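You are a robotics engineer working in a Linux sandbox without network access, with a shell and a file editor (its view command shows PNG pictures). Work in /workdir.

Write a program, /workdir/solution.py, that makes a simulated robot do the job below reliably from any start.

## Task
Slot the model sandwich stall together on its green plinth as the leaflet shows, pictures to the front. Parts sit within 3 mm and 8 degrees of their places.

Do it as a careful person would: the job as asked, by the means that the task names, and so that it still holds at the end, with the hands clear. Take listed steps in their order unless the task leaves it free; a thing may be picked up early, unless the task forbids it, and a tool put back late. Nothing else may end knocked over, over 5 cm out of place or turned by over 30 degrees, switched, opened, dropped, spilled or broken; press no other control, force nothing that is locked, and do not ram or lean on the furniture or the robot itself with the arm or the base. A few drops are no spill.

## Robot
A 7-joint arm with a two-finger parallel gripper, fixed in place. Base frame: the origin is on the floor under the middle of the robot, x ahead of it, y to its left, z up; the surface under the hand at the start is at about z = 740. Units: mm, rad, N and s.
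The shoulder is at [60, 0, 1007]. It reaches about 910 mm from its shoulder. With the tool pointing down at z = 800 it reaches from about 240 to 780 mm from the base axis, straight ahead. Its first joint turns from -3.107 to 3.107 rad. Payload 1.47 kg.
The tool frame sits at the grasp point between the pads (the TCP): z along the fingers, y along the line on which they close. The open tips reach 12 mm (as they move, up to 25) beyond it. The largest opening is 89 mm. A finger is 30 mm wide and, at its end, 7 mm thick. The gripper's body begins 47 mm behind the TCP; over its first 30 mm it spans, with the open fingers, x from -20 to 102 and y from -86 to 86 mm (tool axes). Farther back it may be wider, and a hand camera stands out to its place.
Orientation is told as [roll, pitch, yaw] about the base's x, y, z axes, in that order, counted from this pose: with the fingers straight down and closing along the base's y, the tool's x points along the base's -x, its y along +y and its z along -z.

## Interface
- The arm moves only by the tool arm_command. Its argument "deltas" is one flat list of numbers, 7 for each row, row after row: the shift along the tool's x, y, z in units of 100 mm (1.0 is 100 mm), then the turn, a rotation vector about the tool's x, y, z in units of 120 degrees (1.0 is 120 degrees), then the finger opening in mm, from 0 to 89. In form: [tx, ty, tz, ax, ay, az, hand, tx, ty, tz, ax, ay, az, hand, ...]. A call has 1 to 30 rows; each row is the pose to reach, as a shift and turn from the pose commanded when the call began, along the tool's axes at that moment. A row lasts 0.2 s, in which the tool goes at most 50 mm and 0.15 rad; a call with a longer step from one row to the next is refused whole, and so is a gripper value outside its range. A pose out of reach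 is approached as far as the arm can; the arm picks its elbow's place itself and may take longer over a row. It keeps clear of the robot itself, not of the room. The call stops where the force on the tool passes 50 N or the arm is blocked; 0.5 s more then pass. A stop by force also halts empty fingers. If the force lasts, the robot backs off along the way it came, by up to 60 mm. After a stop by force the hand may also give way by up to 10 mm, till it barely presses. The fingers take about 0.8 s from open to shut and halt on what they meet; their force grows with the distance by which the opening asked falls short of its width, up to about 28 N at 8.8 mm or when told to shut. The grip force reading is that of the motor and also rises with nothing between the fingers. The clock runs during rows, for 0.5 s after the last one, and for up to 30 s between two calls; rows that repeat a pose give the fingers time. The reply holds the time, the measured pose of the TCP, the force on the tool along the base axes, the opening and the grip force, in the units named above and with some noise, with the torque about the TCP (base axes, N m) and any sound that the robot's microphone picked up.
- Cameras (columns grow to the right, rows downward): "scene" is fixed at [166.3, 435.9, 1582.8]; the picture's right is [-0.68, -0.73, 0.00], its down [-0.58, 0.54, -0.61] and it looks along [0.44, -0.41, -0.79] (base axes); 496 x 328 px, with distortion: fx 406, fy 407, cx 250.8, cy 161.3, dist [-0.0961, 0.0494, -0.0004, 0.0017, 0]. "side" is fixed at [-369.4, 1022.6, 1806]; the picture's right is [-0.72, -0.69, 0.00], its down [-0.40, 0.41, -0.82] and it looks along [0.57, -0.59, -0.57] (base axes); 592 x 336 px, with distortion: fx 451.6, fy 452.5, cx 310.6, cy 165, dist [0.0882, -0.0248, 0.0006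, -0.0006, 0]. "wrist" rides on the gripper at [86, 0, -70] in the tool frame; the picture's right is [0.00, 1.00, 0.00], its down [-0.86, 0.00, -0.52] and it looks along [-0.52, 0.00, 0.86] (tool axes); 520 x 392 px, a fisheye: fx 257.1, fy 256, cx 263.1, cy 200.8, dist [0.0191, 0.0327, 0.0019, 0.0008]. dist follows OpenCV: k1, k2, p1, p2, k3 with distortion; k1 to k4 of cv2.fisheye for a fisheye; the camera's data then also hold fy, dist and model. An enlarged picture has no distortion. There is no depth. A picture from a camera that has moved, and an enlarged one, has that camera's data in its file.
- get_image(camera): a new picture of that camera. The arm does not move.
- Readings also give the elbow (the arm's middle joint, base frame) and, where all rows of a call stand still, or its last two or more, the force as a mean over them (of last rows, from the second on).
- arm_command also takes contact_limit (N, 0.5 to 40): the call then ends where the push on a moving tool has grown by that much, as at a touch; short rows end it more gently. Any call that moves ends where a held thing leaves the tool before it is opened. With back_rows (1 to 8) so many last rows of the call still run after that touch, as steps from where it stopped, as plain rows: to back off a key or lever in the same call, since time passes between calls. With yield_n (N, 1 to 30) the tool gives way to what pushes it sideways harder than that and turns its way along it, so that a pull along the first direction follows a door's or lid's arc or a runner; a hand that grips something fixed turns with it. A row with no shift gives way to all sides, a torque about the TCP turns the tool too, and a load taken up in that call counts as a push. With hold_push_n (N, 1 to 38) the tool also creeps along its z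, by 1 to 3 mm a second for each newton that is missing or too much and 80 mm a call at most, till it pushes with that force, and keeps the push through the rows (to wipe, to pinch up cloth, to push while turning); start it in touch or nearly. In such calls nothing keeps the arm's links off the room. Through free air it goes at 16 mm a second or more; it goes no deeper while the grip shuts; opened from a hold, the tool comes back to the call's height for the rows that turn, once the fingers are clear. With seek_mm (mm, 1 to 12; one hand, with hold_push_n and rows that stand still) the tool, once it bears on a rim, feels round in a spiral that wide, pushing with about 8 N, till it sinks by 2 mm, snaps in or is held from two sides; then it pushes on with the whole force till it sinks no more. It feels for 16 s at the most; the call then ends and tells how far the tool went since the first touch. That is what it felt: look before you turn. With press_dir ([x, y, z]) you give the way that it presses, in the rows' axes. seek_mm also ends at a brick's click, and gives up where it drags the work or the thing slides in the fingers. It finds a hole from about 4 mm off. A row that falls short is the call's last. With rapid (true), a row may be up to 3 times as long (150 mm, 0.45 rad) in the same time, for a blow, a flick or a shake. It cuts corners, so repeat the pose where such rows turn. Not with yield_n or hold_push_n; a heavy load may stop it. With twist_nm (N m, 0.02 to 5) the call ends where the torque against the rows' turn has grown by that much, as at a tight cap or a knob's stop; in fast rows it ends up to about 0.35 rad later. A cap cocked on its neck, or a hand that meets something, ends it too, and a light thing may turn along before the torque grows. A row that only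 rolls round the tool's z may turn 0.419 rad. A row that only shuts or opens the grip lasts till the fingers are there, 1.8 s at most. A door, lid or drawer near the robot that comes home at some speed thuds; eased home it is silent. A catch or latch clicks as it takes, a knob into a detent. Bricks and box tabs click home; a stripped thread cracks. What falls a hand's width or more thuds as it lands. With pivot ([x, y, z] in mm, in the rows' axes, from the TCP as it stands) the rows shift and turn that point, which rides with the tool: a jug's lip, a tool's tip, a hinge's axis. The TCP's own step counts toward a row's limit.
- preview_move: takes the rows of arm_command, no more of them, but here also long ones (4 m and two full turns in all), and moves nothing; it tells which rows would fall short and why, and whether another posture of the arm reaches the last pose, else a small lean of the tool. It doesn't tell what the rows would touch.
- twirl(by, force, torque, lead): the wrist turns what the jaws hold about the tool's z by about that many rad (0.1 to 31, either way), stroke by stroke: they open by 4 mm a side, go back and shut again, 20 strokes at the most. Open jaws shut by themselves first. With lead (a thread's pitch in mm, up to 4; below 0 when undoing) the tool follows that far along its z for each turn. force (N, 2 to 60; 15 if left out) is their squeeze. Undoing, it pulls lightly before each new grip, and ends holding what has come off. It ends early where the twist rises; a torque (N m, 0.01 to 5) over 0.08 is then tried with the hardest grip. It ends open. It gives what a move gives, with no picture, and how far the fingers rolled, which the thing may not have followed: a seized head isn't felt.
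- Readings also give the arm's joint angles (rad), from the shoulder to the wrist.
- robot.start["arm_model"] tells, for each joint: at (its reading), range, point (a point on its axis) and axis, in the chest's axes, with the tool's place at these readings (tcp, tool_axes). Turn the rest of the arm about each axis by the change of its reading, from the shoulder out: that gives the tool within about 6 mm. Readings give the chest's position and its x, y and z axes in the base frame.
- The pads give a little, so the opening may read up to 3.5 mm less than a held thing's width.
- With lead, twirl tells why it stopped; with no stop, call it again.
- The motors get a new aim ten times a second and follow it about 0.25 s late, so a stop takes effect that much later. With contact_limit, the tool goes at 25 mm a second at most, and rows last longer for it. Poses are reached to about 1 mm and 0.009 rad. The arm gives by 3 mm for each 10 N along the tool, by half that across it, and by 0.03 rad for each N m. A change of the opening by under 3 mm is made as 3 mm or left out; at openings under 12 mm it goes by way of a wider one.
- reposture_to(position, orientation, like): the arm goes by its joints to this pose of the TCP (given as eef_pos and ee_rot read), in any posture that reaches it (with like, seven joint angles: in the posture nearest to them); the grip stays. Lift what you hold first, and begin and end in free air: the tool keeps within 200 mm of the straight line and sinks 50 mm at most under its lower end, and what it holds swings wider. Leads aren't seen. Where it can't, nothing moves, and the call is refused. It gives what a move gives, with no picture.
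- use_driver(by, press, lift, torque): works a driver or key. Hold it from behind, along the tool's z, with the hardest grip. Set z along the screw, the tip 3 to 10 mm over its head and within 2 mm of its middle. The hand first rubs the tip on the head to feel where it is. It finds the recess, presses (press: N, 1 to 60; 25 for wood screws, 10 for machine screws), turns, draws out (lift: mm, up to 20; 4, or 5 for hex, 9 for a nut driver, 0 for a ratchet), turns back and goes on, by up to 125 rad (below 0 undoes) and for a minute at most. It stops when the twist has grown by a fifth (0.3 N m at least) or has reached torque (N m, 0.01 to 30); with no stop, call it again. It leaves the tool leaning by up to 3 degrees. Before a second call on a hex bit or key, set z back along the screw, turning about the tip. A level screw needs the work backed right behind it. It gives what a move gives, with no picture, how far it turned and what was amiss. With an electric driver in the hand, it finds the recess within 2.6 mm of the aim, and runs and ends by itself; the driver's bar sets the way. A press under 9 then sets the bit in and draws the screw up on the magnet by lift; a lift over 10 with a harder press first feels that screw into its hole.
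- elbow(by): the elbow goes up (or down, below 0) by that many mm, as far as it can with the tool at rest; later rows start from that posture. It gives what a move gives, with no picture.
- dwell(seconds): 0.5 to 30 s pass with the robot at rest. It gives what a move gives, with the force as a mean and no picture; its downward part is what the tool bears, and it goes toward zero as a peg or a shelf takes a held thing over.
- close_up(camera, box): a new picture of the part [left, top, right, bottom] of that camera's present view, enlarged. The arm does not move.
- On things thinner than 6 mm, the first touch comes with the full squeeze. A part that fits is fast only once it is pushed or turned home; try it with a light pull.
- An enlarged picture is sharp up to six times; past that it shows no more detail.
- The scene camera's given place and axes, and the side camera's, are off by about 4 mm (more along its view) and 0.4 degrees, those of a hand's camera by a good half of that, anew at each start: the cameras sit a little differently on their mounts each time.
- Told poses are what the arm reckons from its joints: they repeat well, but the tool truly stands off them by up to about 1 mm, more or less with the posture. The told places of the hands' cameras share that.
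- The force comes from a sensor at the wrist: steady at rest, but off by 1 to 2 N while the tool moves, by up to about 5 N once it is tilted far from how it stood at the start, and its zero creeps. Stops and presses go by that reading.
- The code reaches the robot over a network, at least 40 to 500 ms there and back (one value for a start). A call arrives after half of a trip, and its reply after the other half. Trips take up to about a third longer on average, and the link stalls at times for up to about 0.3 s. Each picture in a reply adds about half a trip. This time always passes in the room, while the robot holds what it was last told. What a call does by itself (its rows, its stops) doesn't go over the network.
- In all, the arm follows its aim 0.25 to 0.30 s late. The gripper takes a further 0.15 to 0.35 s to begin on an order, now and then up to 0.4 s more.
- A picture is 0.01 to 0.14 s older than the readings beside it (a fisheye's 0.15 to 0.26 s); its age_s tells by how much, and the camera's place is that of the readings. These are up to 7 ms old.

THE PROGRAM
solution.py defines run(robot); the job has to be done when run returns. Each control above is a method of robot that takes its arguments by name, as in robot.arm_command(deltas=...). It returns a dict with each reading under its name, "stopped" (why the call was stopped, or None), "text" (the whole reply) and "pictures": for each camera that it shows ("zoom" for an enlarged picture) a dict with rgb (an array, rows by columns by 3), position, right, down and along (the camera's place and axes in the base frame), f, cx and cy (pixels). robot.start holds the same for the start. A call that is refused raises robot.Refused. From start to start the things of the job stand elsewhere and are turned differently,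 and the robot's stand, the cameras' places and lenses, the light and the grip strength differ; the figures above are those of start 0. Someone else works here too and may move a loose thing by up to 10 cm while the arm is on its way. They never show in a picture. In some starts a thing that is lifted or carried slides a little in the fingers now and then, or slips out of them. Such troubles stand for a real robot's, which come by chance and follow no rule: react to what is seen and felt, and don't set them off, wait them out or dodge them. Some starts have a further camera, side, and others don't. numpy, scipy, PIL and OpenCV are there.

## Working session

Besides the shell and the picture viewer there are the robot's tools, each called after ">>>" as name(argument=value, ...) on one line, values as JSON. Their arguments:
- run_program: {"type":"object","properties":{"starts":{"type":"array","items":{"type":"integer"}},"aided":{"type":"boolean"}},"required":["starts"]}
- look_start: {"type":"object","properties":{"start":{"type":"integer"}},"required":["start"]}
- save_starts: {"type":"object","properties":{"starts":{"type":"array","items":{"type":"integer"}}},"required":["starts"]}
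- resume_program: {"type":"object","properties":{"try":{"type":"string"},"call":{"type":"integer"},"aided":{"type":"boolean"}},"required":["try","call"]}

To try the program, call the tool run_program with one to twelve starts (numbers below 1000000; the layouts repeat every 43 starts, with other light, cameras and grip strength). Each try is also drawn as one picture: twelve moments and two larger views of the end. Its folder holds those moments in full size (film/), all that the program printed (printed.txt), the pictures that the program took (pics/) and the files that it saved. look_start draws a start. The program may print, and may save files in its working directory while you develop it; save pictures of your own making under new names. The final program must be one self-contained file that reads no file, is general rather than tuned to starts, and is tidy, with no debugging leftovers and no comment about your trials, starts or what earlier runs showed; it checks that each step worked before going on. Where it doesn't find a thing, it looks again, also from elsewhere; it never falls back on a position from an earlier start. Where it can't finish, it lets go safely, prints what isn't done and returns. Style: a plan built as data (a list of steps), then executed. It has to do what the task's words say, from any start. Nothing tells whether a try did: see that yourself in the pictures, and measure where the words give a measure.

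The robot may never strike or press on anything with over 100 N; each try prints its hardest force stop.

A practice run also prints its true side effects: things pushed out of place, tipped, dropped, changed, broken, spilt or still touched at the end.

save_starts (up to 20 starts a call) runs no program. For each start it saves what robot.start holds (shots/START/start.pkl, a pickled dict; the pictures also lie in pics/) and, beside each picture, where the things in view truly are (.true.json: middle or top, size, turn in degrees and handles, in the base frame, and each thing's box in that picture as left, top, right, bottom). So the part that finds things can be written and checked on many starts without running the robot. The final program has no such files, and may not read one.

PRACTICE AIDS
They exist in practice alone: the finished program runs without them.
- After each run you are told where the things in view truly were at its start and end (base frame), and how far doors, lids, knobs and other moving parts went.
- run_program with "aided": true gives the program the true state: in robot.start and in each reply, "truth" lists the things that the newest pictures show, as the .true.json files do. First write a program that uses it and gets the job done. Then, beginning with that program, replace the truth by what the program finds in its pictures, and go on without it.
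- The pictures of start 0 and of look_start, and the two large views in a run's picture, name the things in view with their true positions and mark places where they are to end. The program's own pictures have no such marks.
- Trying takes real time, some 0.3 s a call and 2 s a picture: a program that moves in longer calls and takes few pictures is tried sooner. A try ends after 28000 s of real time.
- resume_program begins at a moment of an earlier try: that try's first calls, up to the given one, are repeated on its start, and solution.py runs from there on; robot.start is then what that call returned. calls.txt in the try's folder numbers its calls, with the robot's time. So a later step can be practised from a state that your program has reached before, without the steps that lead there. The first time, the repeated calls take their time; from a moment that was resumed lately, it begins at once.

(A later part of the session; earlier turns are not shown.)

```bash
cd /workdir; cat src/1_shapes.py src/2_kit.py
```

```text
"""Slots the model sandwich stall together on its plinth, in the leaflet's order.

Every thing has a model of edges and convex solids. The edges are fitted to enlarged
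pictures to tell where it is; the solids tell what hides it and where the hand has room.
Lengths are in mm and angles in degrees. Poses are 4 x 4 matrices.
"""
import functools
import itertools
from dataclasses import dataclass

import cv2
import numpy as np
from scipy.ndimage import gaussian_filter1d, maximum_filter
from scipy.spatial import ConvexHull
from scipy.spatial.transform import Rotation

norm = np.linalg.norm
UP = np.array([0.0, 0.0, 1.0])


class Trouble(Exception):
    """A step did not work as it should."""


# ---------------------------------------------------------------- poses

def pose(shift=(0, 0, 0), turn=(0, 0, 0)):
    """The pose with this shift and this rotation vector."""
    result = np.eye(4)
    result[:3, :3] = cv2.Rodrigues(np.radians(np.asarray(turn, float)))[0]
    result[:3, 3] = shift
    return result


def at(x, y, z):
    return pose((x, y, z))


def rx(angle):
    return pose(turn=(angle, 0, 0))


def ry(angle):
    return pose(turn=(0, angle, 0))


def rz(angle):
    return pose(turn=(0, 0, angle))


def frame(origin, *axes):
    result = pose(origin)
    result[:3, :3] = Rotation.from_matrix(np.column_stack(axes)).as_matrix()
    return result


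def inv(a):
    result = np.eye(4)
    result[:3, :3] = a[:3, :3].T
    result[:3, 3] = -a[:3, 3] @ a[:3, :3]
    return result


def apply(a, points):
    return np.asarray(points, float) @ a[:3, :3].T + a[:3, 3]


def turn_of(a):
    return Rotation.from_matrix(a[:3, :3]).as_rotvec(degrees=True)


def apart(a, b):
    """The distance and the angle between two poses."""
    return norm(a[:3, 3] - b[:3, 3]), norm(turn_of(inv(a) @ b))


def between(a, b, share):
    step = inv(a) @ b
    return a @ pose(step[:3, 3] * share, turn_of(step) * share)


def unit(v):
    return v / np.maximum(norm(v, axis=-1, keepdims=True), 1e-9)


def angle_between(u, v):
    return np.degrees(np.arccos(np.clip(unit(u) @ unit(v), -1, 1)))


def swing(u, v):
    """The least rotation that takes direction u to direction v."""
    return pose(turn=unit(np.cross(u, v)) * angle_between(u, v))


# ---------------------------------------------------------------- shapes

def along(a, b, spacing, least=2):
    """Points spread evenly between a and b."""
    count = max(least, int(norm(b - a) / spacing))
    return a + np.outer((np.arange(count) + 0.5) / count, b - a)


class Shape:
    """Convex solids, each given by its corners, and the edges that show in pictures.

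    An edge is (start, end, dark), where dark points to its darker side or is zero.
    A turned shape also has a profile of (radius, z), which gives its outline in each view.
    """

    def __init__(self, solids=(), edges=(), profile=()):
        self.solids = [np.array(corners, float) for corners in solids]
        self.edges, self.profile = list(edges), profile

    def __add__(self, other):
        return Shape(self.solids + other.solids, self.edges + other.edges, self.profile)

    def hulls(self):
        return [ConvexHull(corners) for corners in self.solids]

    def planes(self):
        """The faces of all solids, and the index at which each solid's faces begin."""
        faces = [np.unique(hull.equations.round(5), axis=0) for hull in self.hulls]
        return np.vstack(faces), np.cumsum([0] + [len(f) for f in faces[:-1]])

    def skin(self):
        """Points along the creases of the solids."""
        points = list(self.solids)
        for hull in self.hulls:
            for i, k in itertools.product(range(len(hull.simplices)), range(3)):
                j = hull.neighbors[i, k]
                a, b = hull.points[np.delete(hull.simplices[i], k)]
                creased = hull.equations[i, :3] @ hull.equations[j, :3] < 0.999
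                if i < j and creased and norm(b - a) > 6:
                    points.append(along(a, b, max(4.5, norm(b - a) / 14), 1))
        return np.vstack(points)

    def flesh(self):
        """Points spread through the solids."""
        corners = np.vstack(self.solids)
        points = np.random.default_rng(0).uniform(corners.min(0), corners.max(0), (600, 3))
        return points[self.distance(points) < 0][:40].astype(np.float32)

    def centre(self):
        corners = np.vstack(self.solids)
        return (corners.min(0) + corners.max(0)) / 2

    def radius(self):
        return norm(np.vstack(self.solids) - self.centre, axis=1).max()

    def fixed_marks(self):
        return self.marks_of(self.edges)

    @staticmethod
    def marks_of(edges):
        """Rows of point, direction, dark side and edge length, spread along the edges."""
        rows = [np.zeros((0, 10))]
        for a, b, dark in edges:
            points = along(a, b, 1.0)
            rest = np.r_[unit(b - a), dark, norm(b - a)]
            rows.append(np.c_[points, np.tile(rest, (len(points), 1))])
        return np.vstack(rows)

    def marks(self, eye):
        """The marks on the edges, with those on the outline as seen from the eye."""
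        limbs = []
        for (r0, z0), (r1, z1) in zip(self.profile, self.profile[1:]):
            if abs(z1 - z0) < 2.5:
                continue
            reach = (r0 + (r1 - r0) * (eye[2] - z0) / (z1 - z0)) / max(norm(eye[:2]), 1e-6)
            for side in (-1, 1) if abs(reach) < 1 else ():
                w = np.arctan2(eye[1], eye[0]) + side * np.arccos(reach)
                out = np.array([np.cos(w), np.sin(w), 0])
                limbs.append(edge(r0 * out + z0 * UP, r1 * out + z1 * UP))
        return np.vstack([self.fixed_marks, self.marks_of(limbs)])

    def distance(self, points):
        """How far each point is outside the solids, or less near their corners."""
        planes, starts = self.planes
        heights = points @ planes[:, :3].T + planes[:, 3]
        return np.maximum.reduceat(heights, starts, axis=1).min(1)

    def hides(self, eye, points, grow):
        """Which points the solids, grown by that much, hide from the eye."""
        planes, starts = self.planes
        height = planes[:, :3] @ eye + planes[:, 3] - grow
        slope = (points - eye) @ planes[:, :3].T
        slope[slope == 0] = 1e-9
        crossing = -height / slope
        enter = np.maximum.reduceat(np.where(slope < 0, crossing, 0.05), starts, axis=1)
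        leave = np.minimum.reduceat(np.where(slope > 0, crossing, 1.0), starts, axis=1)
        return (np.maximum(enter, 0.05) < np.minimum(leave, 1.0)).any(1)


def edge(start, end, dark=(0, 0, 0)):
    return np.array([start, end, dark], float)


def loop(points, dark=False):
    """The edges round a flat polygon, whose inside may be dark."""
    points = np.array(points, float)
    return [edge(a, b, dark * unit(points.mean(0) - (a + b) / 2))
            for a, b in zip(points, np.roll(points, -1, 0)) if norm(b - a) > 0.5]


def corners(xs, ys, zs):
    return np.array(list(itertools.product(xs, ys, zs)), float)


def oblong(x, y, z, length, width):
    return [(x + i * length / 2, y + j * width / 2, z)
            for i, j in ((-1, -1), (1, -1), (1, 1), (-1, 1))]


def circle(radius, z, sides):
    w = np.arange(sides) * 2 * np.pi / sides
    return np.c_[radius * np.cos(w), radius * np.sin(w), np.full(sides, z)]


def block(length, width, low, high, y=0.0, sharp=True):
    """A box; one with rounded corners shows no upright edges."""
    foot, top = (np.array(oblong(0, y, z, length, width), float) for z in (low, high))
    uprights = [edge(a, b) for a, b in zip(foot, top)] if sharp else []
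    return Shape([np.vstack([foot, top])], loop(foot) + loop(top) + uprights)


def slot(x, y, z, length, width, dark=True):
    return Shape(edges=loop(oblong(x, y, z, length, width), dark))


def plate(*pieces):
    """A 3 mm plate, from the (x, z) of its right half, in convex pieces from the bottom up."""
    half = [point for piece in pieces for point in piece]
    outline = half + [(-x, z) for x, z in reversed(half)]
    front, back = (np.array([(x, y, z) for x, z in outline]) for y in (-1.5, 1.5))
    solids = [np.vstack([corners((-x, x), (-1.5, 1.5), (z,)) for x, z in piece])
              for piece in pieces]
    return Shape(solids, loop(front) + loop(back) + [edge(a, b) for a, b in zip(front, back)])


def foot_tab(length):
    return [(length / 2 - 2, -10), (length / 2, -8), (length / 2, 0)]


def top_tab(length, z):
    return [(length / 2, z), (length / 2, z + 4), (length / 2 - 2, z + 6)]


def turned(*pieces):
    """A round shape, from its (radius, z) in convex pieces from the bottom up."""
    profile = [point for piece in pieces for point in piece]
    solids = [np.vstack([circle(r, z, 12) for r, z in piece]) for piece in pieces]
    rings = [loop(circle(r, z, 24)) for r, z in dict.fromkeys(profile) if r > 3]
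    return Shape(solids, itertools.chain(*rings), profile)


class Thing:
    """A shape at a pose, which is counted from its parent if it has one."""

    def __init__(self, name, shape=None, local=None, parent=None):
        self.name, self.shape, self.local, self.parent = name, shape, local, parent

    def pose_given(self, known):
        """Its pose if the things in known had the poses told there."""
        if self in known:
            return known[self]
        return self.local if self.parent is None else self.parent.pose_given(known) @ self.local

    @property
    def pose(self):
        return self.pose_given({})

    @property
    def centre(self):
        return apply(self.pose, self.shape.centre)

    def rides_on(self, other):
        return self is other or (self.parent is not None and self.parent.rides_on(other))

    def put(self, where, parent=None):
        self.local = where if parent is None else inv(parent.pose) @ where
        self.parent = parent


# ---------------------------------------------------------------- the kit and the hand
# Seen from the front, a part's x goes right, its y back and its z up. Its origin is the
# middle of the face that it stands on; that of the plinth and the board is on top.

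CROWN = [(7.5, 27), (16.5, 29.3), (22, 34.7), (24, 42), (22, 50), (14, 64), (8, 70)]
TRUNK = [(11, 0), (7.5, 27)]
SIDE_WALL = plate(foot_tab(26), [(21, 0), (21, 74)], top_tab(16, 74))
SHAPES = {
    "board": block(560, 260, -16, 0),
    "plinth": (block(210, 120, -16, 0) + slot(-40, 45, 0, 56.5, 3.5)
               + slot(-86.5, 21.5, 0, 3.5, 26.5) + slot(6.5, 21.5, 0, 3.5, 26.5)
               + slot(-40, -2, 0, 42.5, 3.5) + slot(66, 28, 0, 13.5, 3.5)
               + slot(58, -31, 0, 8.5, 8.5) + slot(-78, -42, 0, 18.5, 3.5)),
    "back wall": plate(foot_tab(56), [(48, 0), (48, 74)]),
    "left wall": SIDE_WALL,
    "right wall": SIDE_WALL,
    "dotted panel": plate(foot_tab(42), [(48, 0), (48, 32)], top_tab(36, 32)),
    "counter": block(86, 24, 0, 6, sharp=False) + slot(0, 0, 6, 36.5, 3.5, False),
    "roof": (block(116, 56, 0, 3) + block(50, 13, 3, 13.5) + slot(0, 0, 13.5, 30.5, 3.5)
             + slot(-46.5, 4, 3, 4.2, 17.2, False) + slot(46.5, 4, 3, 4.2, 17.2, False)
             + Shape([corners((-58, 58), (-29.5, -28), (-9, 3))],
                     [edge((-58, -29.5, 3), (58, -29.5, 3))])),
    "sign": plate(foot_tab(30),
                  [(27, 0), (29.8, 1.2), (31, 4), (31, 28), (29.8, 30.8), (27, 32)]),
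    "dark tree": plate(foot_tab(13), TRUNK, CROWN + [(3.4, 71.2), (1.75, 68.5), (1.75, 36)]),
    "pale tree": plate([(1.75, 36), (1.75, 0)] + TRUNK, CROWN + [(0, 72)]),
    "table": (turned([(2.5, -10), (4, -8.3), (4, 0)], [(11, 0), (11, 3), (7, 6)],
                     [(7, 6), (7, 19)], [(17, 19), (16.8, 26.7)])
              + Shape(edges=loop(circle(3.5, 27, 12)))),
    "parasol": turned([(0.5, 0), (2, 3.5), (2, 52)], [(23, 52), (23, 60), (2, 71)],
                      [(2, 71), (3, 73), (0.7, 77)]),
    "chalkboard": plate(foot_tab(18), [(14, 0), (14, 40)]),
}

# The things of one plain colour, as the logarithms of red and of blue over green.
TINTS = {"plinth": (-0.13, -0.5), "table": (0.05, -0.1), "parasol": (0.6, -1.4)}

# The ways in which loose things come to rest, as (tilt about x, after a turn about y):
# on a level floor, and leaning on something.
RESTS = {name: [(90, 0)] for name in SHAPES} | {
    "plinth": [(0, 0)], "counter": [(0, 0)], "roof": [(-9, 0)],
    "table": [(76, 0), (180, 0)], "parasol": [(51, 0), (67, 0), (144, 0)]}
PROPPED = {name: [(0, 0), (0, 90), *itertools.product((72,), range(0, 360, 45)),
                  *itertools.product((52, 32, 12), range(0, 360, 90))] for name in SHAPES} | {
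    "plinth": [],
    "counter": [(90, 0), (25, 0), (55, 0), (0, 15), (0, 35), (0, 60), (90, 20)],
    "roof": [(180, 0), *itertools.product((-35, -10, 15), (-30, -12, 0, 12, 30))],
    "table": [(tilt, 0) for tilt in (0, 25, 50, 105, 130, 155)],
    "parasol": [(tilt, 0) for tilt in (25, 90, 115, 170)]}

# The ways in which a part may be put down for a new grip, the most useful first.
STOPOVERS = {name: [[(0, 0)], [(0, 90), (0, -90)], [(90, 0), (-90, 0)]] for name in SHAPES} | {
    "counter": [[(0, 0)], [(90, 0), (-90, 0)]], "roof": [[(-9, 0)]],
    "table": [[(0, -100)]], "parasol": [[(0, -67)]]}

# Where the pads may take a plate by its edges: (x, z, angle from x of the line between them, width).
SIDE_EDGES = [(0, 62, 0, 42), (0, 37, 0, 42), (0, 12, 0, 42), (17.5, 37, 90, 74)]
TREE_EDGES = [(0, 42, 0, 48), (0, 12, 0, 19)]
EDGE_HOLDS = {
    "back wall": [(40, 37, 90, 74), (0, -4, 0, 56)],
    "left wall": SIDE_EDGES, "right wall": SIDE_EDGES,
    "dotted panel": [(38, 16, 90, 32), (0, 14, 90, 48)],
    "sign": [(0, 24, 0, 62), (0, 10, 0, 62), (22, 16, 90, 32), (0, 11, 90, 42)],
    "dark tree": TREE_EDGES, "pale tree": TREE_EDGES,
    "chalkboard": [(0, 34, 0, 28), (0, 8, 0, 28), (0, 15, 90, 50)],
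}

# The parts board has a holder for each part.
HOLDERS = {
    "plinth": (0, -45, 16), "back wall": (-200, 90, 0), "left wall": (-240, 5, 0),
    "right wall": (240, 90, 0), "dotted panel": (200, 5, 0), "counter": (75, 85, 10),
    "roof": (-52, 85, 16), "sign": (-200, -80, 0), "dark tree": (165, 90, 0),
    "pale tree": (-160, 5, -12), "table": (195, -80, 0), "parasol": (253, -80, -12),
    "chalkboard": (145, -80, 0),
}

# The bench under the board, and the room behind it in which the leaflet stands.
SURROUNDINGS = Shape([
    corners((-1500, 1500), (-1500, 1500), (-100, -16)),
    np.vstack([corners((-320, 320), (143, 500), (-16,)), corners((-320, 320), (295, 500), (262,))]),
])


def tip_of(gap):
    """How far the fingertips reach beyond the TCP."""
    return np.interp(gap, (24, 36, 48, 62, 76, 89), (25, 24.7, 23.4, 20.9, 17.2, 12.4))


def prism(half_width, side, *outline):
    """The corners of a link of the gripper, from its (y, z) outline."""
    return [(x, side * y, z) for x in (-half_width, half_width) for y, z in outline]


@functools.lru_cache(maxsize=None)
def hand_shape(gap):
    """The fingers, the gripper's body, its camera and the wrist, in the tool frame."""
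    tip, inner = tip_of(gap), gap / 2
    outer, back, joint = inner + 6.5, inner + 13.3, (inner + 30.5, tip - 56.5)
    out, high = (np.interp(gap, (3, 36, 60, 89), sizes)
                 for sizes in ((55, 69, 78, 87), (-37.5, -45.5, -52, -62)))
    solids = []
    for side in (-1, 1):
        solids += [
            prism(15.5, side, (inner, tip - 40), (inner, tip - 2), (outer, tip - 2), (outer, tip - 40))
            + prism(13.5, side, (inner, tip), (outer, tip)),
            prism(8, side, (outer, tip - 42), (outer, tip - 9), (back, tip - 9), (back, tip - 42)),
            prism(14, side, (inner + 1, tip - 42), (inner + 17, tip - 44), (inner + 19, -50), (5, -50)),
            prism(8.5, side, (back + 1, tip - 41), joint, (back, tip - 60)),
            prism(6.5, side, joint, (out, high), (out, high - 6), (45, high - 22)),
        ]
    solids += [
        np.vstack([corners((-22, 29), (-53, 53), (-47,)), corners((-37, 37), (-53, 53), (-155,))]),
        corners((-57, -25), (-16, 16), (-80, -122)),
        prism(13, 1, (77, -76), (97, -65), (110, -88), (90, -100)) @ np.eye(3)[[1, 0, 2]],
        prism(6, 1, (90, -85), (90, -100), (30, -115), (30, -130)) @ np.eye(3)[[1, 0, 2]],
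        np.vstack([circle(42, -155, 8), circle(55, -290, 8)]),
    ]
    return Shape(solids)
```

```bash
cd /workdir; cat src/3_vision.py
```

```text
# ---------------------------------------------------------------- vision

def told_pose(picture):
    return frame(picture["position"], picture["right"], picture["down"], picture["along"])


def pixels(lens, points):
    """Where points, given in a camera's frame, show in its picture."""
    x, y, z = np.moveaxis(points, -1, 0)
    if lens.get("model") == "fisheye":
        r = np.hypot(x, y) + 1e-9
        w = np.arctan2(r, z)
        scale = w * np.polyval([*lens["dist"][::-1], 1], w * w) / r
    else:
        scale = 1 / np.maximum(z, 1.0)
        if lens.get("model") == "radial":
            k1, k2 = lens["dist"][:2]
            scale = scale * np.polyval([k2, k1, 1], np.minimum((x * x + y * y) * scale**2, 1))
    return np.stack([lens["f"] * scale * x + lens["cx"],
                     lens.get("fy", lens["f"]) * scale * y + lens["cy"]], -1)


class View:
    """A picture, its camera, and how the hand stood when it was taken."""

    def __init__(self, picture, camera, hand):
        self.lens, self.camera = picture, camera
        self.hand, self.hand_shape, self.known = hand, hand.shape, {hand: hand.pose}
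        self.rgb = np.ascontiguousarray(picture["rgb"], np.float32)
        self.size = np.array(self.rgb.shape[1::-1])
        grain = self.rgb - cv2.GaussianBlur(self.rgb, (0, 0), 1.5)
        self.faint = 0.35 + 0.4 * np.median(abs(grain))

    def where(self, thing):
        return thing.pose_given(self.known)

    def shape_of(self, thing):
        return self.hand_shape if thing is self.hand else thing.shape

    @property
    def eye(self):
        return self.where(self.camera)[:3, 3]

    def project(self, points):
        return pixels(self.lens, apply(inv(self.where(self.camera)), points))

    def inside(self, spots, border):
        return ((spots > border) & (spots < self.size - 1 - border)).all(-1)

    def hidden(self, points, owner, things):
        """Which of a thing's points lie behind itself, or behind or next to another thing."""
        result = np.zeros(len(points), bool)
        for thing in things if len(points) else ():
            back = inv(self.where(thing))
            grow = -0.15 if thing is owner else 1.3
            result |= self.shape_of(thing).hides(apply(back, self.eye), apply(back, points), grow)
        return result

    def marks(self, thing, things, most):
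        """The visible marks of a thing: their points, directions and dark sides."""
        where = self.where(thing)
        marks = self.shape_of(thing).marks(apply(inv(where), self.eye))
        points = apply(where, marks[:, :3])
        ways, darks = marks[:, 3:6] @ where[:3, :3].T, marks[:, 6:9] @ where[:3, :3].T
        spots = self.project(points)
        stride = norm(self.project(points + ways) - spots, axis=1)
        keep = self.inside(spots, 4) & (stride * marks[:, 9] > 3.5)
        keep[keep] = ~self.hidden(points[keep], thing, things)
        weight = keep * stride * np.clip(15 / marks[:, 9], 1, 1 if thing.shape.profile else 4)
        count = np.floor(np.cumsum(weight) / max(5.0, weight.sum() / most))
        keep &= np.diff(count, prepend=0) > 0
        return points[keep], ways[keep], darks[keep]

    def edges_across(self, points, ways, darks, span):
        """For each mark, the picture's edges within span pixels across it.

        Returns their offsets and strengths, and how the mark's own offset grows as it moves.
        """
        spots = self.project(points)
        tangent = unit(self.project(points + 0.1 * ways) - spots)
        normal = tangent[:, ::-1] * (1, -1)
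        growth = np.stack([((self.project(points + 0.1 * axis) - spots) * normal).sum(1) / 0.1
                           for axis in np.eye(3)], 1)
        steps = np.arange(-span - 3, span + 3.1, 0.5)
        grid = (spots[:, None, None] + steps[:, None] * normal[:, None, None]
                + np.arange(-2, 3)[:, None, None] * 1.2 * tangent[:, None, None])
        flat = grid.reshape(len(spots), -1, 2).astype(np.float32)
        colours = cv2.remap(self.rgb, flat, None, cv2.INTER_LINEAR, None, cv2.BORDER_REPLICATE)
        profile = colours.reshape(*grid.shape[:3], 3).mean(1)
        slope = 2 * gaussian_filter1d(profile, 2.2, axis=1, order=1, mode="nearest")
        grey = slope.mean(2)
        steep = np.sqrt(grey**2 + 4 * slope.var(2))
        wrong_way = grey * (growth * darks).sum(1)[:, None] > 0
        left, mid, right = steep[:, :-2], steep[:, 1:-1], steep[:, 2:]
        peak = (mid > left) & (mid >= right) & ~wrong_way[:, 1:-1] & (mid > self.faint)
        offsets = steps[1:-1] + 0.25 * (right - left) / np.maximum(2 * mid - left - right, 1e-6)
        strengths = peak * mid**2 / (mid**2 + (3 * self.faint)**2) * (1 + 0.1 * np.log1p(mid))
        best = np.argsort(-strengths, axis=1)[:, :max(3, int(span / 3))]
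        return (np.take_along_axis(offsets, best, 1), np.take_along_axis(strengths, best, 1),
                growth)


def pivot_of(thing):
    return np.zeros(3) if thing.shape is None else thing.shape.centre


def gather(views, shown, free, things, span):
    """The edges near all visible marks, and how the marks move with the free things."""
    found = []
    for view, thing in itertools.product(views, shown):
        points, ways, darks = view.marks(thing, things, 400 // len(views) ** 0.5)
        if not len(points):
            continue
        growth = view.edges_across(points, ways, darks, 1)[2]
        columns = []
        for mover, spread in free.items():
            where = view.where(mover)
            sign = int(thing.rides_on(mover)) - int(view.camera.rides_on(mover))
            lever = np.radians(np.cross(points - apply(where, pivot_of(mover)), growth))
            columns.append(sign * np.c_[growth @ where[:3, :3], lever @ where[:3, :3]] * spread)
        found.append((view, points, ways, darks, np.hstack(columns)))
    if not found:
        return None
    motion = np.vstack([f[4] for f in found])
    span = span or int(np.clip(2.7 * np.percentile(norm(motion, axis=1), 90), 6, 110))
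    edges = [view.edges_across(points, ways, darks, span) for view, points, ways, darks, _ in found]
    return np.vstack([e[0] for e in edges]), np.vstack([e[1] for e in edges]), motion, span


def matches(offsets, strengths, shifts, blur):
    """For marks shifted so, the weight of the best edge for each, and that edge's offset."""
    weights = strengths / (1 + ((offsets - shifts[..., None]) / blur) ** 2) ** 2
    best = weights.argmax(-1)
    return weights.max(-1), offsets[np.arange(len(offsets)), best]


def climb(offsets, strengths, motion, guesses, moved, blurs):
    """Improves each guess, a move in units of the spreads; returns the best of them."""
    worth = min(1.0, 60 / len(motion))
    for blur in blurs:
        weights, goals = matches(offsets, strengths, guesses @ motion.T, blur)
        pull = (weights * 4 * worth / (blur**2 + 5))[..., None] * motion
        stiffness = pull.transpose(0, 2, 1) @ motion + np.eye(len(moved))
        guesses = np.linalg.solve(stiffness, ((goals[:, None] @ pull)[:, 0] - moved)[..., None])[..., 0]
    weights = matches(offsets, strengths, guesses @ motion.T, 2.0)[0]
    return guesses[np.argmax(worth * weights.sum(1) - 0.5 * ((guesses + moved) ** 2).sum(1))]


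def likely_moves(offsets, strengths, motion, span):
    """The most promising of many random moves, and the blur that they are good to."""
    blur = max(2.0, span / 12)
    shifts = np.arange(-span, span + 1.0)
    table = matches(offsets, strengths, np.repeat(shifts[:, None], len(motion), 1), 1.5 * blur)[0]
    table[[0, -1]] = 0
    random = np.random.default_rng(0)
    guesses = random.normal(size=(4000, motion.shape[1])) * random.uniform(0.2, 1.3, (4000, 1))
    for scatter in (0.25, 0.1, 0.0):
        rows = np.clip(np.rint(guesses @ motion.T) + span, 0, 2 * span).astype(int)
        score = (table[rows, np.arange(len(motion))].sum(1) * min(1.0, 60 / len(motion))
                 - 0.5 * (guesses**2).sum(1))
        best = guesses[np.argsort(-score)[:40]]
        if not scatter:
            return np.vstack([best[:20], np.zeros(motion.shape[1])]), blur
        guesses = np.repeat(best, 50, 0)
        guesses[1::2] += scatter * random.normal(size=guesses[1::2].shape)
        guesses = np.unique(guesses, axis=0)


def fit(views, shown, free, things):
    """Moves the free things till the edges of the shown ones match the pictures.

    free tells for each thing how far it may be off, along and about its own axes.
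    Returns how well the visible marks then lie on edges, from 0 to 1.
    """
    moved = np.zeros(6 * len(free))
    for span in (None, 7, 4, 4):
        gathered = gather(views, shown, free, things, span)
        if gathered is None or len(gathered[0]) < 12:
            return 0.0
        offsets, strengths, motion, reach = gathered
        if span is None:
            guesses, blur = likely_moves(offsets, strengths, motion, reach)
            blurs = np.geomspace(1.5 * blur, 1.5, 8)
        else:
            guesses, blurs = np.zeros((1, len(moved))), np.geomspace(span / 2.5, 1.0, 5)
        step = climb(offsets, strengths, motion, guesses, moved, blurs)
        moved += step
        for (thing, spread), part in zip(free.items(), step.reshape(-1, 6)):
            pivot, change = pivot_of(thing), part * spread
            thing.local = thing.local @ pose(pivot + change[:3], change[3:]) @ pose(-pivot)
    weights = matches(offsets, strengths, motion @ step, 1.8)[0]
    return float(np.mean(weights > 0.3) + np.mean(np.minimum(weights, 1))) / 2


def edge_maps(view, slack):
    """For eight directions, how well an edge runs so within slack pixels of each place."""
    smooth = cv2.GaussianBlur(view.rgb, (0, 0), 0.9)
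    dx, dy = (cv2.Sobel(smooth, cv2.CV_32F, *order) / 8 for order in ((1, 0), (0, 1)))
    tensor = ((dx + 1j * dy) ** 2).mean(2)
    strength = abs(tensor) / (abs(tensor) + (3 * view.faint) ** 2)
    maps = [strength * np.exp(3 * (np.cos(np.angle(-tensor) - k * np.pi / 4) - 1)) for k in range(8)]
    maps = [cv2.GaussianBlur(maximum_filter(m, 2 * slack + 1), (0, 0), 0.7 * slack) for m in maps]
    return np.array(maps) - 0.6 * cv2.GaussianBlur(np.mean(maps, 0), (0, 0), 3 * slack)


def tints(rgb):
    """The logarithms of red and of blue over green."""
    logs = np.log(cv2.GaussianBlur(rgb, (0, 0), 1.2) + 4)
    return logs[..., ::2] - logs[..., 1:2]


def likeness(view, thing, size):
    """How much each pixel stands out from what is round it, and has the thing's tint."""
    ground = cv2.medianBlur(view.rgb.astype(np.uint8), min(255, int(2.2 * size) | 1))
    change = np.log((cv2.GaussianBlur(view.rgb, (0, 0), 1.0) + 4) / (ground + 4.0))
    shadow = np.clip(change.mean(2, keepdims=True), -0.3, 0)
    odd = 1 - np.exp(-((change - shadow) ** 2).sum(2) / 0.2**2)
    if thing.name not in TINTS:
        return odd
    tint = np.array(TINTS[thing.name])
    return odd * np.exp(-((tints(view.rgb) - tint) ** 2).sum(2) / (0.35 + 0.3 * norm(tint)) ** 2)


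def search(view, thing, rests, places, gap, most):
    """Scores and poses, that gap apart, for a thing in one of the rests at one of the places."""
    camera, shape = view.where(view.camera), thing.shape
    places = places[view.inside(view.project(places), 3)]
    if not len(places):
        return []
    scale = view.lens["f"] / np.median(norm(places - view.eye, axis=1))
    maps = edge_maps(view, max(1, round(scale * max(1.5, shape.radius / 25))))
    alike = likeness(view, thing, 2 * scale * shape.radius)

    def lookup(points):
        found = np.rint(pixels(view.lens, points)).astype(int)
        return np.clip(found, 0, view.size - 1).T[::-1]

    seen = apply(inv(camera), places).astype(np.float32)
    promise = cv2.blur(alike, (int(2 * scale * shape.radius) | 1,) * 2)[tuple(lookup(seen))]
    keep = promise > 0.1 * min(0.3, promise.max())
    places, seen = places[keep], seen[keep]
    cells = np.unique(np.floor(places[:, :2] / 120), axis=0, return_inverse=True)[1].ravel()
    found = []
    for cell, rest in itertools.product(np.unique(cells), rests):
        here = np.flatnonzero(cells == cell)
        middle, turn = places[here].mean(0), (rest[:3, :3].T @ camera[:3, :3]).astype(np.float32)
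        origins = seen[here, None] + (rest[:3, 3] @ camera[:3, :3]).astype(np.float32)
        body = alike[tuple(lookup(origins + shape.flesh @ turn))].mean(0)
        good = np.argsort(-body)[:400]
        eye = apply(inv(rest), view.eye - middle)
        marks = shape.marks(eye)
        marks = marks[::max(1, len(marks) // 160)]
        marks = marks[~shape.hides(eye, marks[:, :3], -0.15)]
        points = middle + apply(rest, marks[:, :3])
        ways = view.project(points + marks[:, 3:6] @ rest[:3, :3].T) - view.project(points)
        bins = np.rint(np.arctan2(ways[:, 1], ways[:, 0]) * 8 / np.pi).astype(int) % 8
        rows, columns = lookup(origins[good] + marks[:, :3].astype(np.float32) @ turn)
        score = np.average(maps[bins[:, None], rows, columns], 0, norm(ways, axis=1)) * body[good]
        found += [(score[k], pose(places[here[good[k]]]) @ rest) for k in np.argsort(-score)[:2]]
    best = []
    for score, where in sorted(found, key=lambda item: -item[0]):
        if len(best) < most and all(mismatch(shape, where, other) > gap for _, other in best):
            best.append((score, where))
    return best


def mismatch(shape, a, b):
    """How far apart the ends of a shape are in two poses."""
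    x = 0 if shape.profile else shape.radius
    points = shape.centre + corners((-x, x), (0,), (-shape.radius, shape.radius)) * 0.7
    return norm(apply(a, points) - apply(b, points), axis=1).max()


def lying(shape, rests, step):
    """The shape in those rests, turned all round, on z = 0 with its centre over the origin."""
    result = []
    for tilt, spin in rests:
        turned_so = rx(tilt) @ ry(spin)
        x, y, _ = apply(turned_so, shape.centre)
        rest = at(-x, -y, -apply(turned_so, shape.skin)[:, 2].min()) @ turned_so
        alike = shape.profile and abs(rest[2, 2]) > 0.99
        result += [rz(turn) @ rest for turn in range(0, 1 if alike else 360, step)]
    return result


def grid(centre, reach, step):
    steps = np.arange(-reach, reach + 0.1, step)
    return centre + corners(steps, steps, (0,))
```

```bash
cd /workdir; cat src/4_arm.py src/5_plan.py
```

```text
# ---------------------------------------------------------------- the arm

DOWN = ry(180)


class Chain:
    """The arm's joints, as its model tells them."""

    def __init__(self, start):
        model = start["arm_model"]
        chest = frame(start["chest position"], *start["chest axes"])
        self.zero = np.array(model["at"])
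        self.points = apply(chest, model["point"])
        self.axes = unit(np.array(model["axis"]) @ chest[:3, :3].T)
        self.tool = chest @ frame(model["tcp"], *model["tool_axes"])
        self.low, self.high = (np.array(model["range"]) + (0.15, -0.15)).T
        self.low[[3, 5]] = 0.6, 0.25

    def forward(self, joints):
        """The tool's pose, and a point on each joint's axis with that axis."""
        where, points, axes = np.eye(4), [], []
        for point, axis, angle in zip(self.points, self.axes, np.degrees(joints - self.zero)):
            points.append(apply(where, point))
            axes.append(where[:3, :3] @ axis)
            joint = pose(turn=axis * angle)
            joint[:3, 3] = point - joint[:3, :3] @ point
            where = where @ joint
        return where @ self.tool, np.array(points), np.array(axes)

    def solve(self, goal, like=None):
        """Joint angles for a tool pose, or None; like the given ones, or with the elbow up."""
        heading = np.arctan2(*(goal[1::-1, 3] - self.points[0, 1::-1]))
        level = swing(goal[:3, 2], -UP) @ goal
        roll = (heading - np.arctan2(level[1, 0], level[0, 0]) + np.pi) % (2 * np.pi) - np.pi
        joints = np.array([heading, 0.4, 0, 1.5, 0, 1.2, roll]) if like is None else like
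        low, high = np.minimum(self.low, joints - 0.1), np.maximum(self.high, joints + 0.1)
        if like is None:
            low, high = self.low, self.high
        for _ in range(30):
            joints = np.clip(joints, low, high)
            tool, points, axes = self.forward(joints)
            miss = np.r_[goal[:3, 3] - tool[:3, 3], 300 * np.radians(turn_of(goal @ inv(tool)))]
            if norm(miss) < 0.2:
                return joints
            slopes = np.vstack([np.cross(axes, tool[:3, 3] - points).T, 300 * axes.T])
            slopes[:, 2] = 0
            step = np.linalg.solve(slopes.T @ slopes + 30 * np.eye(7), slopes.T @ miss)
            joints = joints + step * min(1.0, 0.5 / abs(step).max())
        return None


class Arm:
    """Moves the hand, and keeps the thing that stands for it where the hand is."""

    def __init__(self, robot):
        self.robot, self.chain = robot, Chain(robot.start)
        self.hand = Thing("hand")
        self.base = Thing("base", turned([(100, -400), (100, 150)]), pose(self.chain.points[1]))
        self.trim = np.eye(4)
        self.read(robot.start)
        self.opening = min(89.0, self.gap)
        self.lenses = robot.start["pictures"]
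        self.cameras = {name: Thing(name, local=told_pose(lens))
                        for name, lens in self.lenses.items()}
        self.mount = inv(self.chain.tool) @ self.cameras["wrist"].local
        self.cameras["wrist"] = Thing("wrist", local=self.mount, parent=self.hand)

    @property
    def pose(self):
        return self.hand.local

    def read(self, reply):
        self.told = pose(reply["eef_pos"])
        self.told[:3, :3] = Rotation.from_euler("xyz", reply["ee_rot"]).as_matrix() @ DOWN[:3, :3]
        self.hand.local = self.told @ self.trim
        self.gap = float(reply["finger_gap"])
        self.hand.shape = hand_shape(round(2 * self.gap) / 2)
        self.joints = np.array(reply["joint angles"], float)
        self.force = np.array(reply["ft_force"], float)
        self.stopped = reply["stopped"]

    def follow(self, path, rest=2, **options):
        """Runs through the poses and rests at the last; tells whether it got there."""
        path = list(path) + [path[-1]] * rest
        while path:
            back, deltas = inv(self.pose), []
            while path and len(deltas) < 7 * 30 and norm(turn_of(back @ path[0])) < 165:
                goal = path.pop(0)
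                step = back @ goal
                deltas += [*step[:3, 3] / 100, *turn_of(step) / 120, self.opening]
            self.read(self.robot.arm_command(deltas=[float(d) for d in deltas], **options))
            if self.stopped or max(np.divide(apart(self.pose, goal), (15, 4))) > 1:
                return False
        return True

    def line(self, goal, step=12.0, **options):
        """Goes straight to a pose, by that many mm a row."""
        distance, angle = apart(self.pose, goal)
        count = int(np.ceil(max(distance / step, angle / 5, 1)))
        return self.follow([between(self.pose, goal, (k + 1) / count) for k in range(count)],
                           **options)

    def shift(self, by, **options):
        return self.line(pose(by) @ self.pose, **options)

    def fingers(self, opening):
        self.opening = float(np.clip(opening, 0, 89))
        self.follow([self.pose], rest=3)

    def look(self, points, camera="wrist"):
        """An enlarged picture that takes in the points."""
        lens = self.lenses[camera]
        spots = pixels(lens, apply(inv(self.cameras[camera].pose), points))
        size = np.array(lens["rgb"].shape[1::-1])
        low, high = np.clip(spots.min(0), 0, size), np.clip(spots.max(0), 0, size)
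        half = np.minimum(max(*(high - low) / 2, size[0] / 12), size / 2)
        middle = np.clip((low + high) / 2, half, size - half)
        box = [int(round(v)) for v in (*(middle - half), *(middle + half))]
        picture = self.robot.close_up(camera=camera, box=box)["pictures"]["zoom"]
        if camera == "wrist":
            self.hand.local = told_pose(picture) @ inv(self.mount)
            self.trim = inv(self.told) @ self.hand.local
        return View(picture, self.cameras[camera], self.hand)


class Room:
    """Tells how much room the hand and its load have among things that stand still."""

    def __init__(self, things):
        self.obstacles = [(thing.shape, thing.pose) for thing in things]

    def around(self, shape, where, enough):
        least = enough
        for other, place in self.obstacles:
            there = inv(place) @ where
            if shape.distance(apply(inv(there), [other.centre]))[0] - other.radius < least:
                least = min(least, other.distance(apply(there, shape.skin)).min(),
                            shape.distance(apply(inv(there), other.skin)).min())
                if least < -1:
                    break
        return least

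    def left(self, where, gap, load=None, enough=40.0):
        """The least distance to a thing, with the hand at this pose and opening."""
        least = self.around(hand_shape(round(gap)), where, enough)
        if load is not None and least > -1:
            least = self.around(load.shape, pose(-6 * UP) @ where @ load.local, least)
        return least


def ladder(chain, where, like):
    """Heights and joint angles on the way up from a pose, drawn in as far as reach needs."""
    inward, draw, rungs = -unit(where[:3, 3] * (1, 1, 0)), 0, []
    for rise in (15, 30, 55, 80, 110, 150, 200, 260):
        for draw in range(draw, 200, 10):
            joints = chain.solve(pose(UP * rise + draw * inward) @ where, like)
            if joints is not None:
                rungs.append((where[2, 3] + rise, joints))
                break
    return rungs


def rows_through(chain, stops, room, gap, load, margin):
    """Rows along straight lines in joint space, shorter near things, or None if too near."""
    ends = [chain.forward(joints)[0] for joints in (stops[0], stops[-1])]
    tight = [min(4.0, room.left(end, gap, load)) - 1.0 for end in ends]
    rows = [ends[0]]
    for a, b in zip(stops, stops[1:]):
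        share = 0.0
        pace = max(np.multiply(apart(chain.forward(a)[0], chain.forward(b)[0]), (1.2, 6)).max(),
                   300 * abs(b - a).max(), 1e-6)
        free = room.left(rows[-1], gap, load)
        while share < 1:
            share = min(1.0, share + np.clip(1.1 * free, 7, 40) / pace)
            rows.append(chain.forward(a + share * (b - a))[0])
            free = room.left(rows[-1], gap, load)
            near = (t + margin / 70 * apart(rows[-1], end)[0] for t, end in zip(tight, ends))
            if free < min(margin, *near):
                return None
    return rows[1:]


def route(arm, goal, room, gap, load):
    """Rows that take the hand to the goal over whatever is in the way, or None."""
    joints = arm.chain.solve(goal)
    if joints is None:
        return None
    up, down = ladder(arm.chain, arm.pose, arm.joints), ladder(arm.chain, goal, joints)[::-1]
    heights = [0] + sorted(height for height, _ in up + down)
    for margin, top in itertools.product((16, 7), heights):
        stops = [arm.joints, *(rung for height, rung in up + down if height <= top), joints]
        rows = rows_through(arm.chain, stops, room, gap, load, margin)
        if rows:
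            return evened([arm.pose, *rows[:-1], goal])
    return None


def evened(path):
    """The path after its first pose, with no step too long for a row."""
    rows = []
    for a, b in zip(path, path[1:]):
        count = int(np.ceil(max(*np.divide(apart(a, b), (45, 8)), 1)))
        rows += [between(a, b, (k + 1) / count) for k in range(count)]
    return rows


# ---------------------------------------------------------------- the plan

@dataclass(frozen=True)
class Step:
    """One picture of the leaflet."""
    part: str
    onto: tuple         # the things that take it
    place: tuple        # where it ends, in the plinth's frame
    turns: tuple        # the ways it may face
    depth: float        # how far it slides in
    aside: tuple        # where it waits for a look at both halves of the joint
    holds: tuple        # where the pads may take it: (x, z, width), the best first
    play: tuple = (1.5, 0.3)    # how far off along its x and y it still goes in


ANY = tuple(range(0, 360, 15))
PLAN = [
    Step("back wall", ("plinth",), (-40, 45, 0), (0,), 10, (0, -9),
         ((0, 60, 3), (15, 60, 3), (-15, 60, 3))),
    Step("left wall", ("plinth",), (-86.5, 21.5, 0), (-90, 90), 10, (-13, -4), ((0, 63, 3),)),
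    Step("right wall", ("plinth",), (6.5, 21.5, 0), (90, -90), 10, (13, -4), ((0, 63, 3),)),
    Step("dotted panel", ("plinth",), (-40, -2, 0), (0,), 10, (0, -10),
         ((0, 24, 3), (0, 28, 3), (0, 32, 3))),
    Step("counter", ("dotted panel",), (-40, -2, 32), (0,), 6, (0, -24), ((0, 5, 24),)),
    Step("roof", ("left wall", "right wall"), (-40, 17.5, 74), (0,), 6, (0, -45),
         ((0, 13, 13), (0, 14.3, 13)), (0.6, 1.5)),
    Step("sign", ("roof",), (-40, 17.5, 87.5), (0,), 10, (0, -10), ((0, 20, 3),)),
    Step("dark tree", ("plinth",), (66, 28, 0), (0,), 10, (0, -9), ((0, 44, 3), (0, 52, 3))),
    Step("pale tree", ("dark tree",), (66, 28, 0), (90, -90), 72, (0, -14),
         ((20.5, 50, 3), (-20.5, 50, 3)), (0.5, 0.8)),
    Step("table", ("plinth",), (58, -31, 0), ANY, 10, (0, -26),
         ((0, 23, 34), (0, 1.5, 22)), (1.0, 1.0)),
    Step("parasol", ("table",), (58, -31, 7), ANY, 20, (0, -12), ((0, 56, 46),), (1.5, 1.5)),
    Step("chalkboard", ("plinth",), (-78, -42, 0), (0,), 10, (0, -9),
         ((0, 30, 3), (-4, 39, 3))),
]

# The height on each thing at which it takes another part.
MOUTHS = {"plinth": 0, "dotted panel": 38, "left wall": 80, "right wall": 80, "roof": 13.5,
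          "dark tree": 50, "table": 27}
```

```bash
cd /workdir; sed -n 1,300p src/6_job.py
```

```text
# ---------------------------------------------------------------- looking

BENCH = 740.0
AHEAD = np.array([550.0, 60.0, BENCH])
VANTAGES = corners((390, 620), (-400, -150, 100, 350), (BENCH,))


def surround(thing, margin):
    """Points that take in a thing with a margin round it."""
    points = apply(thing.pose, np.vstack(thing.shape.solids))
    return (points[:, None] + margin * np.vstack([np.eye(3), -np.eye(3)])).reshape(-1, 3)


def viewpoint(point, yaw, lean, distance):
    """The hand's pose from which its camera sees the point from that side, clear of the fingers."""
    ahead = np.array([86, 0, -70]) + distance * np.array([-0.26, 0, 0.966])
    return pose(point) @ rz(yaw) @ ry(-lean) @ DOWN @ pose(-ahead)


def upright(where):
    result = swing(where[:3, 2], UP) @ where
    result[:3, 3] = where[:3, 3]
    return result


class Workplace:
    """Keeps track of where the things are, and takes the hand about among them."""

    def __init__(self, robot):
        self.arm = Arm(robot)
        self.hand, self.wrist = self.arm.hand, self.arm.cameras["wrist"]
        self.things = {name: Thing(name, shape) for name, shape in SHAPES.items()}
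        self.board, self.plinth = self.things["board"], self.things["plinth"]
        self.surroundings = Thing("surroundings", SURROUNDINGS, np.eye(4), self.board)
        self.lost, self.clutter, self.held = set(), [], None

    def present(self):
        return [thing for thing in self.things.values()
                if thing.local is not None and thing not in self.lost]

    def room(self, without=None, clutter=True):
        standing = [thing for thing in self.things.values() if thing.local is not None
                    and thing not in (self.held, without) and thing not in self.lost - {self.plinth}]
        if self.board.local is not None:
            standing.append(self.surroundings)
        return Room([self.arm.base, *standing, *self.clutter * clutter])

    def floor_at(self, points):
        """The points, each put down on what a thing would lie on there."""
        points = np.array(points, float)
        points[:, 2] = BENCH + 16 if self.board.local is None else self.board.pose[2, 3] - 16
        for thing in (self.board, self.plinth):
            if thing in self.present():
                flat = apply(inv(thing.pose), points) * (1, 1, 0)
                points[thing.shape.distance(flat - UP) < 0, 2] = thing.pose[2, 3]
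        return points

    def travel(self, goal, opening=None):
        """Takes the hand to the goal; tells whether there was a way."""
        arm = self.arm
        for again in range(3):
            gap = max(arm.gap, opening or 0)
            rows = (route(arm, goal, self.room(), gap, self.held)
                    or self.clutter and route(arm, goal, self.room(clutter=False), gap, self.held))
            if not rows:
                return False
            arm.opening = arm.opening if opening is None else opening
            if not arm.follow(rows):
                if arm.stopped:
                    raise Trouble(f"the arm stopped on its way ({arm.stopped})")
                return False
            distance, angle = apart(arm.pose, goal)
            if distance < 3 + again and angle < 1.5 + again:
                return True
        return False

    def go_and_see(self, point, distance, yaws=(-90, 90, 180)):
        """Takes the camera to where it sees the point, from the first side that it can."""
        room = self.room()
        for (far, lean), yaw in itertools.product(((0, 0), (60, 0), (0, 15), (60, 30)), yaws):
            goal = viewpoint(point, yaw, lean, distance + far)
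            if room.left(goal, self.arm.gap, self.held) > 12 and self.travel(goal):
                return True
        return False

    def fit(self, views, shown, free):
        return fit(views, shown, free, list(dict.fromkeys([self.hand, *self.present(), *shown])))

    def best_fit(self, views, thing, guesses, spread):
        """Fits a thing from each guess at its local pose, keeps the best and tells its quality."""
        tried = [(0.0, thing.local)]
        for thing.local in guesses:
            tried.append((self.fit(views, [thing], {thing: spread}), thing.local))
        quality, thing.local = max(tried, key=lambda item: item[0])
        return quality

    def overview(self, points):
        """The scene camera's view of the points, and how well it could be aligned on the plinth."""
        view = self.arm.look(points, "scene")
        before = view.camera.local
        quality = self.fit([view], [self.plinth], {view.camera: (1, 1, 0.5, 0, 0, 0.05)})
        if quality < 0.6:
            view.camera.local = before
        return view, quality

    def survey(self):
        """Finds the plinth, the board and the parts that may have rolled off it."""
        arm, plinth, board = self.arm, self.plinth, self.board
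        self.find(plinth)
        board.put(plinth.pose @ inv(at(*HOLDERS["plinth"])))
        parts = [thing for thing in self.things.values() if thing not in (board, plinth)]
        for part in parts:
            part.put(board.pose @ at(*HOLDERS[part.name]), board)
        self.calibrate()
        board.put(plinth.pose @ inv(at(*HOLDERS["plinth"])))
        views = []
        for point in apply(board.pose, [(-150, 0, 0), (150, 0, 0)]):
            if self.go_and_see(point, 330):
                views.append(arm.look(grid(point, 170, 170)))
        self.fit(views, [board], {board: (25, 25, 0, 0, 0, 5)})
        if self.fit(views, [board], {board: (2, 2, 0, 0, 0, 0.4)}) < 0.5:
            raise Trouble("the parts board was not found")
        scene = arm.look(surround(board, 20), "scene")
        for reach in (4, 1):
            self.fit([scene], self.present(), {scene.camera: reach * np.repeat((1, 0.1), 3)})
        loose = [part for part in parts if part.shape.profile]
        self.lost |= {part for part in loose if not self.confirm(part)}
        for part in loose:
            if part in self.lost:
                self.find(part)

    def calibrate(self):
        """Feels how high the plinth is, then sees it from three sides to learn how the camera sits."""
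        arm, plinth = self.arm, self.plinth
        if (not self.travel(plinth.pose @ at(30, 0, tip_of(0) + 18) @ DOWN, 0)
                or arm.shift(-32 * UP, step=2.5, contact_limit=2.5)):
            raise Trouble("the fingers did not meet the plinth")
        plinth.local[2, 3] = arm.pose[2, 3] - tip_of(0)
        arm.shift(20 * UP)
        views = []
        for yaw in (-90, 180, 90):
            if self.go_and_see(plinth.pose[:3, 3], 230, (yaw,)):
                views.append(arm.look(surround(plinth, 12)))
                self.fit(views[-1:], [plinth], {plinth: (3, 3, 0, 0, 0, 1), self.wrist: (0, 0, 2, 0, 0, 0)})
                quality = self.fit(views, [plinth], {plinth: (2, 2, 0, 0, 0, 0.5),
                                                     self.wrist: (2, 2, 2, 0.25, 0.25, 0.25)})
        if len(views) < 2 or quality < 0.8:
            raise Trouble("the plinth did not stay where it was seen")

    def confirm(self, part, yaws=(-90, 90, 180)):
        """Whether a close look shows the part where it is thought to be."""
        return (self.go_and_see(part.centre, 200, yaws)
                and self.refit([self.arm.look(surround(part, 10))], part) > 0.55)

    def refit(self, views, part):
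        """Measures anew a part that stands where it was."""
        spread = (1.5, 1.5, 0.5, 1.5, 1.5, 0) if part.shape.profile else (1, 1, 0.2, 0.8, 0.2, 0.5)
        before = part.local
        quality = self.fit(views, [part], {part: spread})
        if quality < 0.55:
            part.local = before
        return quality

    def candidates(self, view, thing, rests, places, gap, most):
        """Scores and poses of the thing at those of the places that the view shows."""
        others = [other for other in self.present() if not other.rides_on(thing)]
        others += [self.hand] + [self.surroundings] * (self.board.local is not None)
        places = places[norm(places[:, :2], axis=1) > 260]
        places = places[~view.hidden(places + 6 * UP, None, others)]
        step = 15 if thing.shape.profile else 6 if len(rests) < 4 else 10
        return search(view, thing, lying(thing.shape, rests, step), places, gap, most)

    def find(self, thing, guesses=()):
        """Looks for a thing: at the guesses, round where it last was, then ever farther off."""
        last = AHEAD if thing.local is None else thing.centre
        self.lost.add(thing)
        if any(self.examine(thing, apply(guess, thing.shape.centre), guess) for guess in guesses):
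            return
        for point in self.floor_at([last, *sorted(VANTAGES, key=lambda p: norm(p - last))]):
            if not self.go_and_see(point, 330):
                continue
            view = self.arm.look(grid(point, 180, 180))
            places = self.floor_at(grid(point, 280, max(4, thing.shape.radius / 20)))
            found = self.candidates(view, thing, RESTS[thing.name], places, 2 * thing.shape.radius, 3)
            if any(score > 0.1 and self.examine(thing, apply(guess, thing.shape.centre))
                   for score, guess in found):
                return
        raise Trouble(f"the {thing.name} was not found")

    def examine(self, thing, point, guess=None):
        """Whether close looks from two sides show the thing near the point; it is then put there."""
        reach, views, before = thing.shape.radius + 30, [], (thing.local, thing.parent)
        for yaws in ((-90, 90), (180, 135, -135)):
            if self.go_and_see(point, 170 + 0.8 * reach, yaws):
                views.append(self.arm.look(grid(point, reach, reach)))
        spread = (3, 3, 4, 5, 5, 4)
        if thing is self.plinth:
            spread = (4, 4, 10 * (self.board.local is None), 0, 0, 3)
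        places = self.floor_at(grid(point, 36, max(2.4, thing.shape.radius / 35)))
        levels = np.unique(self.floor_at(grid(point, reach, reach / 4))[:, 2])
        stacked = np.vstack([places * (1, 1, 0) + level * UP for level in levels])
        thing.put(guess)
        for rests, places, enough in ((RESTS, places, 0.8), (PROPPED, stacked, 0.68)):
            guesses = [thing.local] * (thing.local is not None)
            for view in views if guess is None else ():
                guesses += [g for _, g in self.candidates(view, thing, rests[thing.name], places, 12, 4)]
            if views and self.best_fit(views, thing, guesses, spread) > enough:
                self.lost.remove(thing)
                self.note_clutter(thing)
                return True
        thing.local, thing.parent = before
        return False

    def note_clutter(self, part):
        """Takes what is coloured on the bench round the part for something to keep off."""
        if part is self.plinth or part.centre[2] > self.board.pose[2, 3] + 25:
            return
        view = self.arm.look(grid(part.centre, 150, 150))
        points = self.floor_at(grid(part.centre, 200, 5))
        spots = np.rint(view.project(points + 10 * UP)).astype(int)
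        seen = view.inside(spots, 1) & (points[:, 2] < self.board.pose[2, 3] - 8)
        seen &= ~view.hidden(points + 10 * UP, None, [self.hand, self.surroundings, part, *self.present()])
        if seen.sum() < 500:
            return
        tint = tints(view.rgb)[tuple(spots[seen].T[::-1])]
        seen[seen] = norm(tint - np.median(tint, 0), axis=1) > 0.3
        mask = cv2.morphologyEx(seen.reshape(81, 81).astype(np.uint8), cv2.MORPH_OPEN, np.ones((4, 4)))
        count, labels = cv2.connectedComponents(mask)
        for label in range(1, count):
            foot = points[labels.ravel() == label]
            foot = foot[ConvexHull(foot[:, :2]).vertices]
            top = (3 * foot + foot.mean(0)) / 4 + 55 * UP
            self.clutter.append(Thing("clutter", Shape([np.vstack([foot, foot + 25 * UP, top])]), np.eye(4)))


# ---------------------------------------------------------------- holding

@dataclass
class Grip:
    """Where the hand is in the frame of the part that it holds, and how wide that is.

    A grip by a plate's edges tells the pose in which the fingertips are level with its near face.
    """
    hand: np.ndarray
    width: float
    cost: float
    by_edges: bool = False

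    @property
    def opening(self):
        return self.width + (10 if self.width < 10 else 12)

    @property
    def sunk(self):
        """The hand's pose with the fingertips all the way down."""
        return at(0, 3 * np.sign(self.hand[1, 2]) * self.by_edges, 0) @ self.hand


@functools.lru_cache(maxsize=None)
def grips_for(step):
    """The ways to hold a part. It costs extra if the camera would look down on the parasol."""
    shape, grips = SHAPES[step.part], []
    tilts = range(0, 181, 10) if shape.profile else [*range(-50, 51, 5), -135, -90, 90, 135]
    insets = (11, 8, 5.5) if shape.profile else (8,)
    for (rank, (x, z, width)), tilt, inset, flip in itertools.product(
            enumerate(step.holds), tilts, insets, (0, 180)):
        hand = at(x, 0, z) @ ry(tilt) @ rz(flip) @ DOWN @ at(0, 0, inset - tip_of(width))
        overhead = 0.5 * tilt if step.part == "parasol" and not flip else 0
        grips.append(Grip(hand, width, 12 * rank - 3 * inset + overhead))
    for (rank, (x, z, angle, width)), lean, face, flip in itertools.product(
            enumerate(EDGE_HOLDS.get(step.part, ())), (0, 25, -25, 40, -40, 50, -50), (0, 180), (0, 180)):
        for side in {x, -x}:
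            hand = at(side, 0, z) @ ry(angle) @ rx(face) @ at(0, -1.5, 0) @ rx(lean - 90) @ rz(flip + 90)
            corner = 13.5 * np.sign(round(hand[1, 0] * hand[1, 2], 3))
            grips.append(Grip(hand @ at(-corner, 0, -tip_of(width)), width, 40 + 8 * rank, True))
    alone = Room([Thing(step.part, shape, np.eye(4))])
    return [grip for grip in grips if alone.left(grip.sunk, grip.opening, enough=3) > 1.5]


def lean_of(grip, poses):
    """How far the hand leans at the least, holding the part so at one of the poses."""
    return min(angle_between((where @ grip.hand)[:3, 2], -UP) for where in poses)


def pinched(part, grip):
    """The held part's pose in the hand once the pads have centred and squared it."""
    local = part.local
    point = apply(grip.hand, (0, 0, tip_of(grip.width) - 8))
    spot = apply(local, point) * (1, 0, 1)
    if part.shape.profile:
        squared = swing(local[:3, 2], local[:3, 2] * (1, 0, 1)) @ local
    else:
        squared = swing(local[:3, :3] @ grip.hand[:3, 1], np.array([0, 1.0, 0])) @ local
    return pose(spot - apply(squared, point)) @ squared


def rolls_of(part):
    """The poses that the part may as well be taken to have: a round one's, rolled about its axis."""
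```

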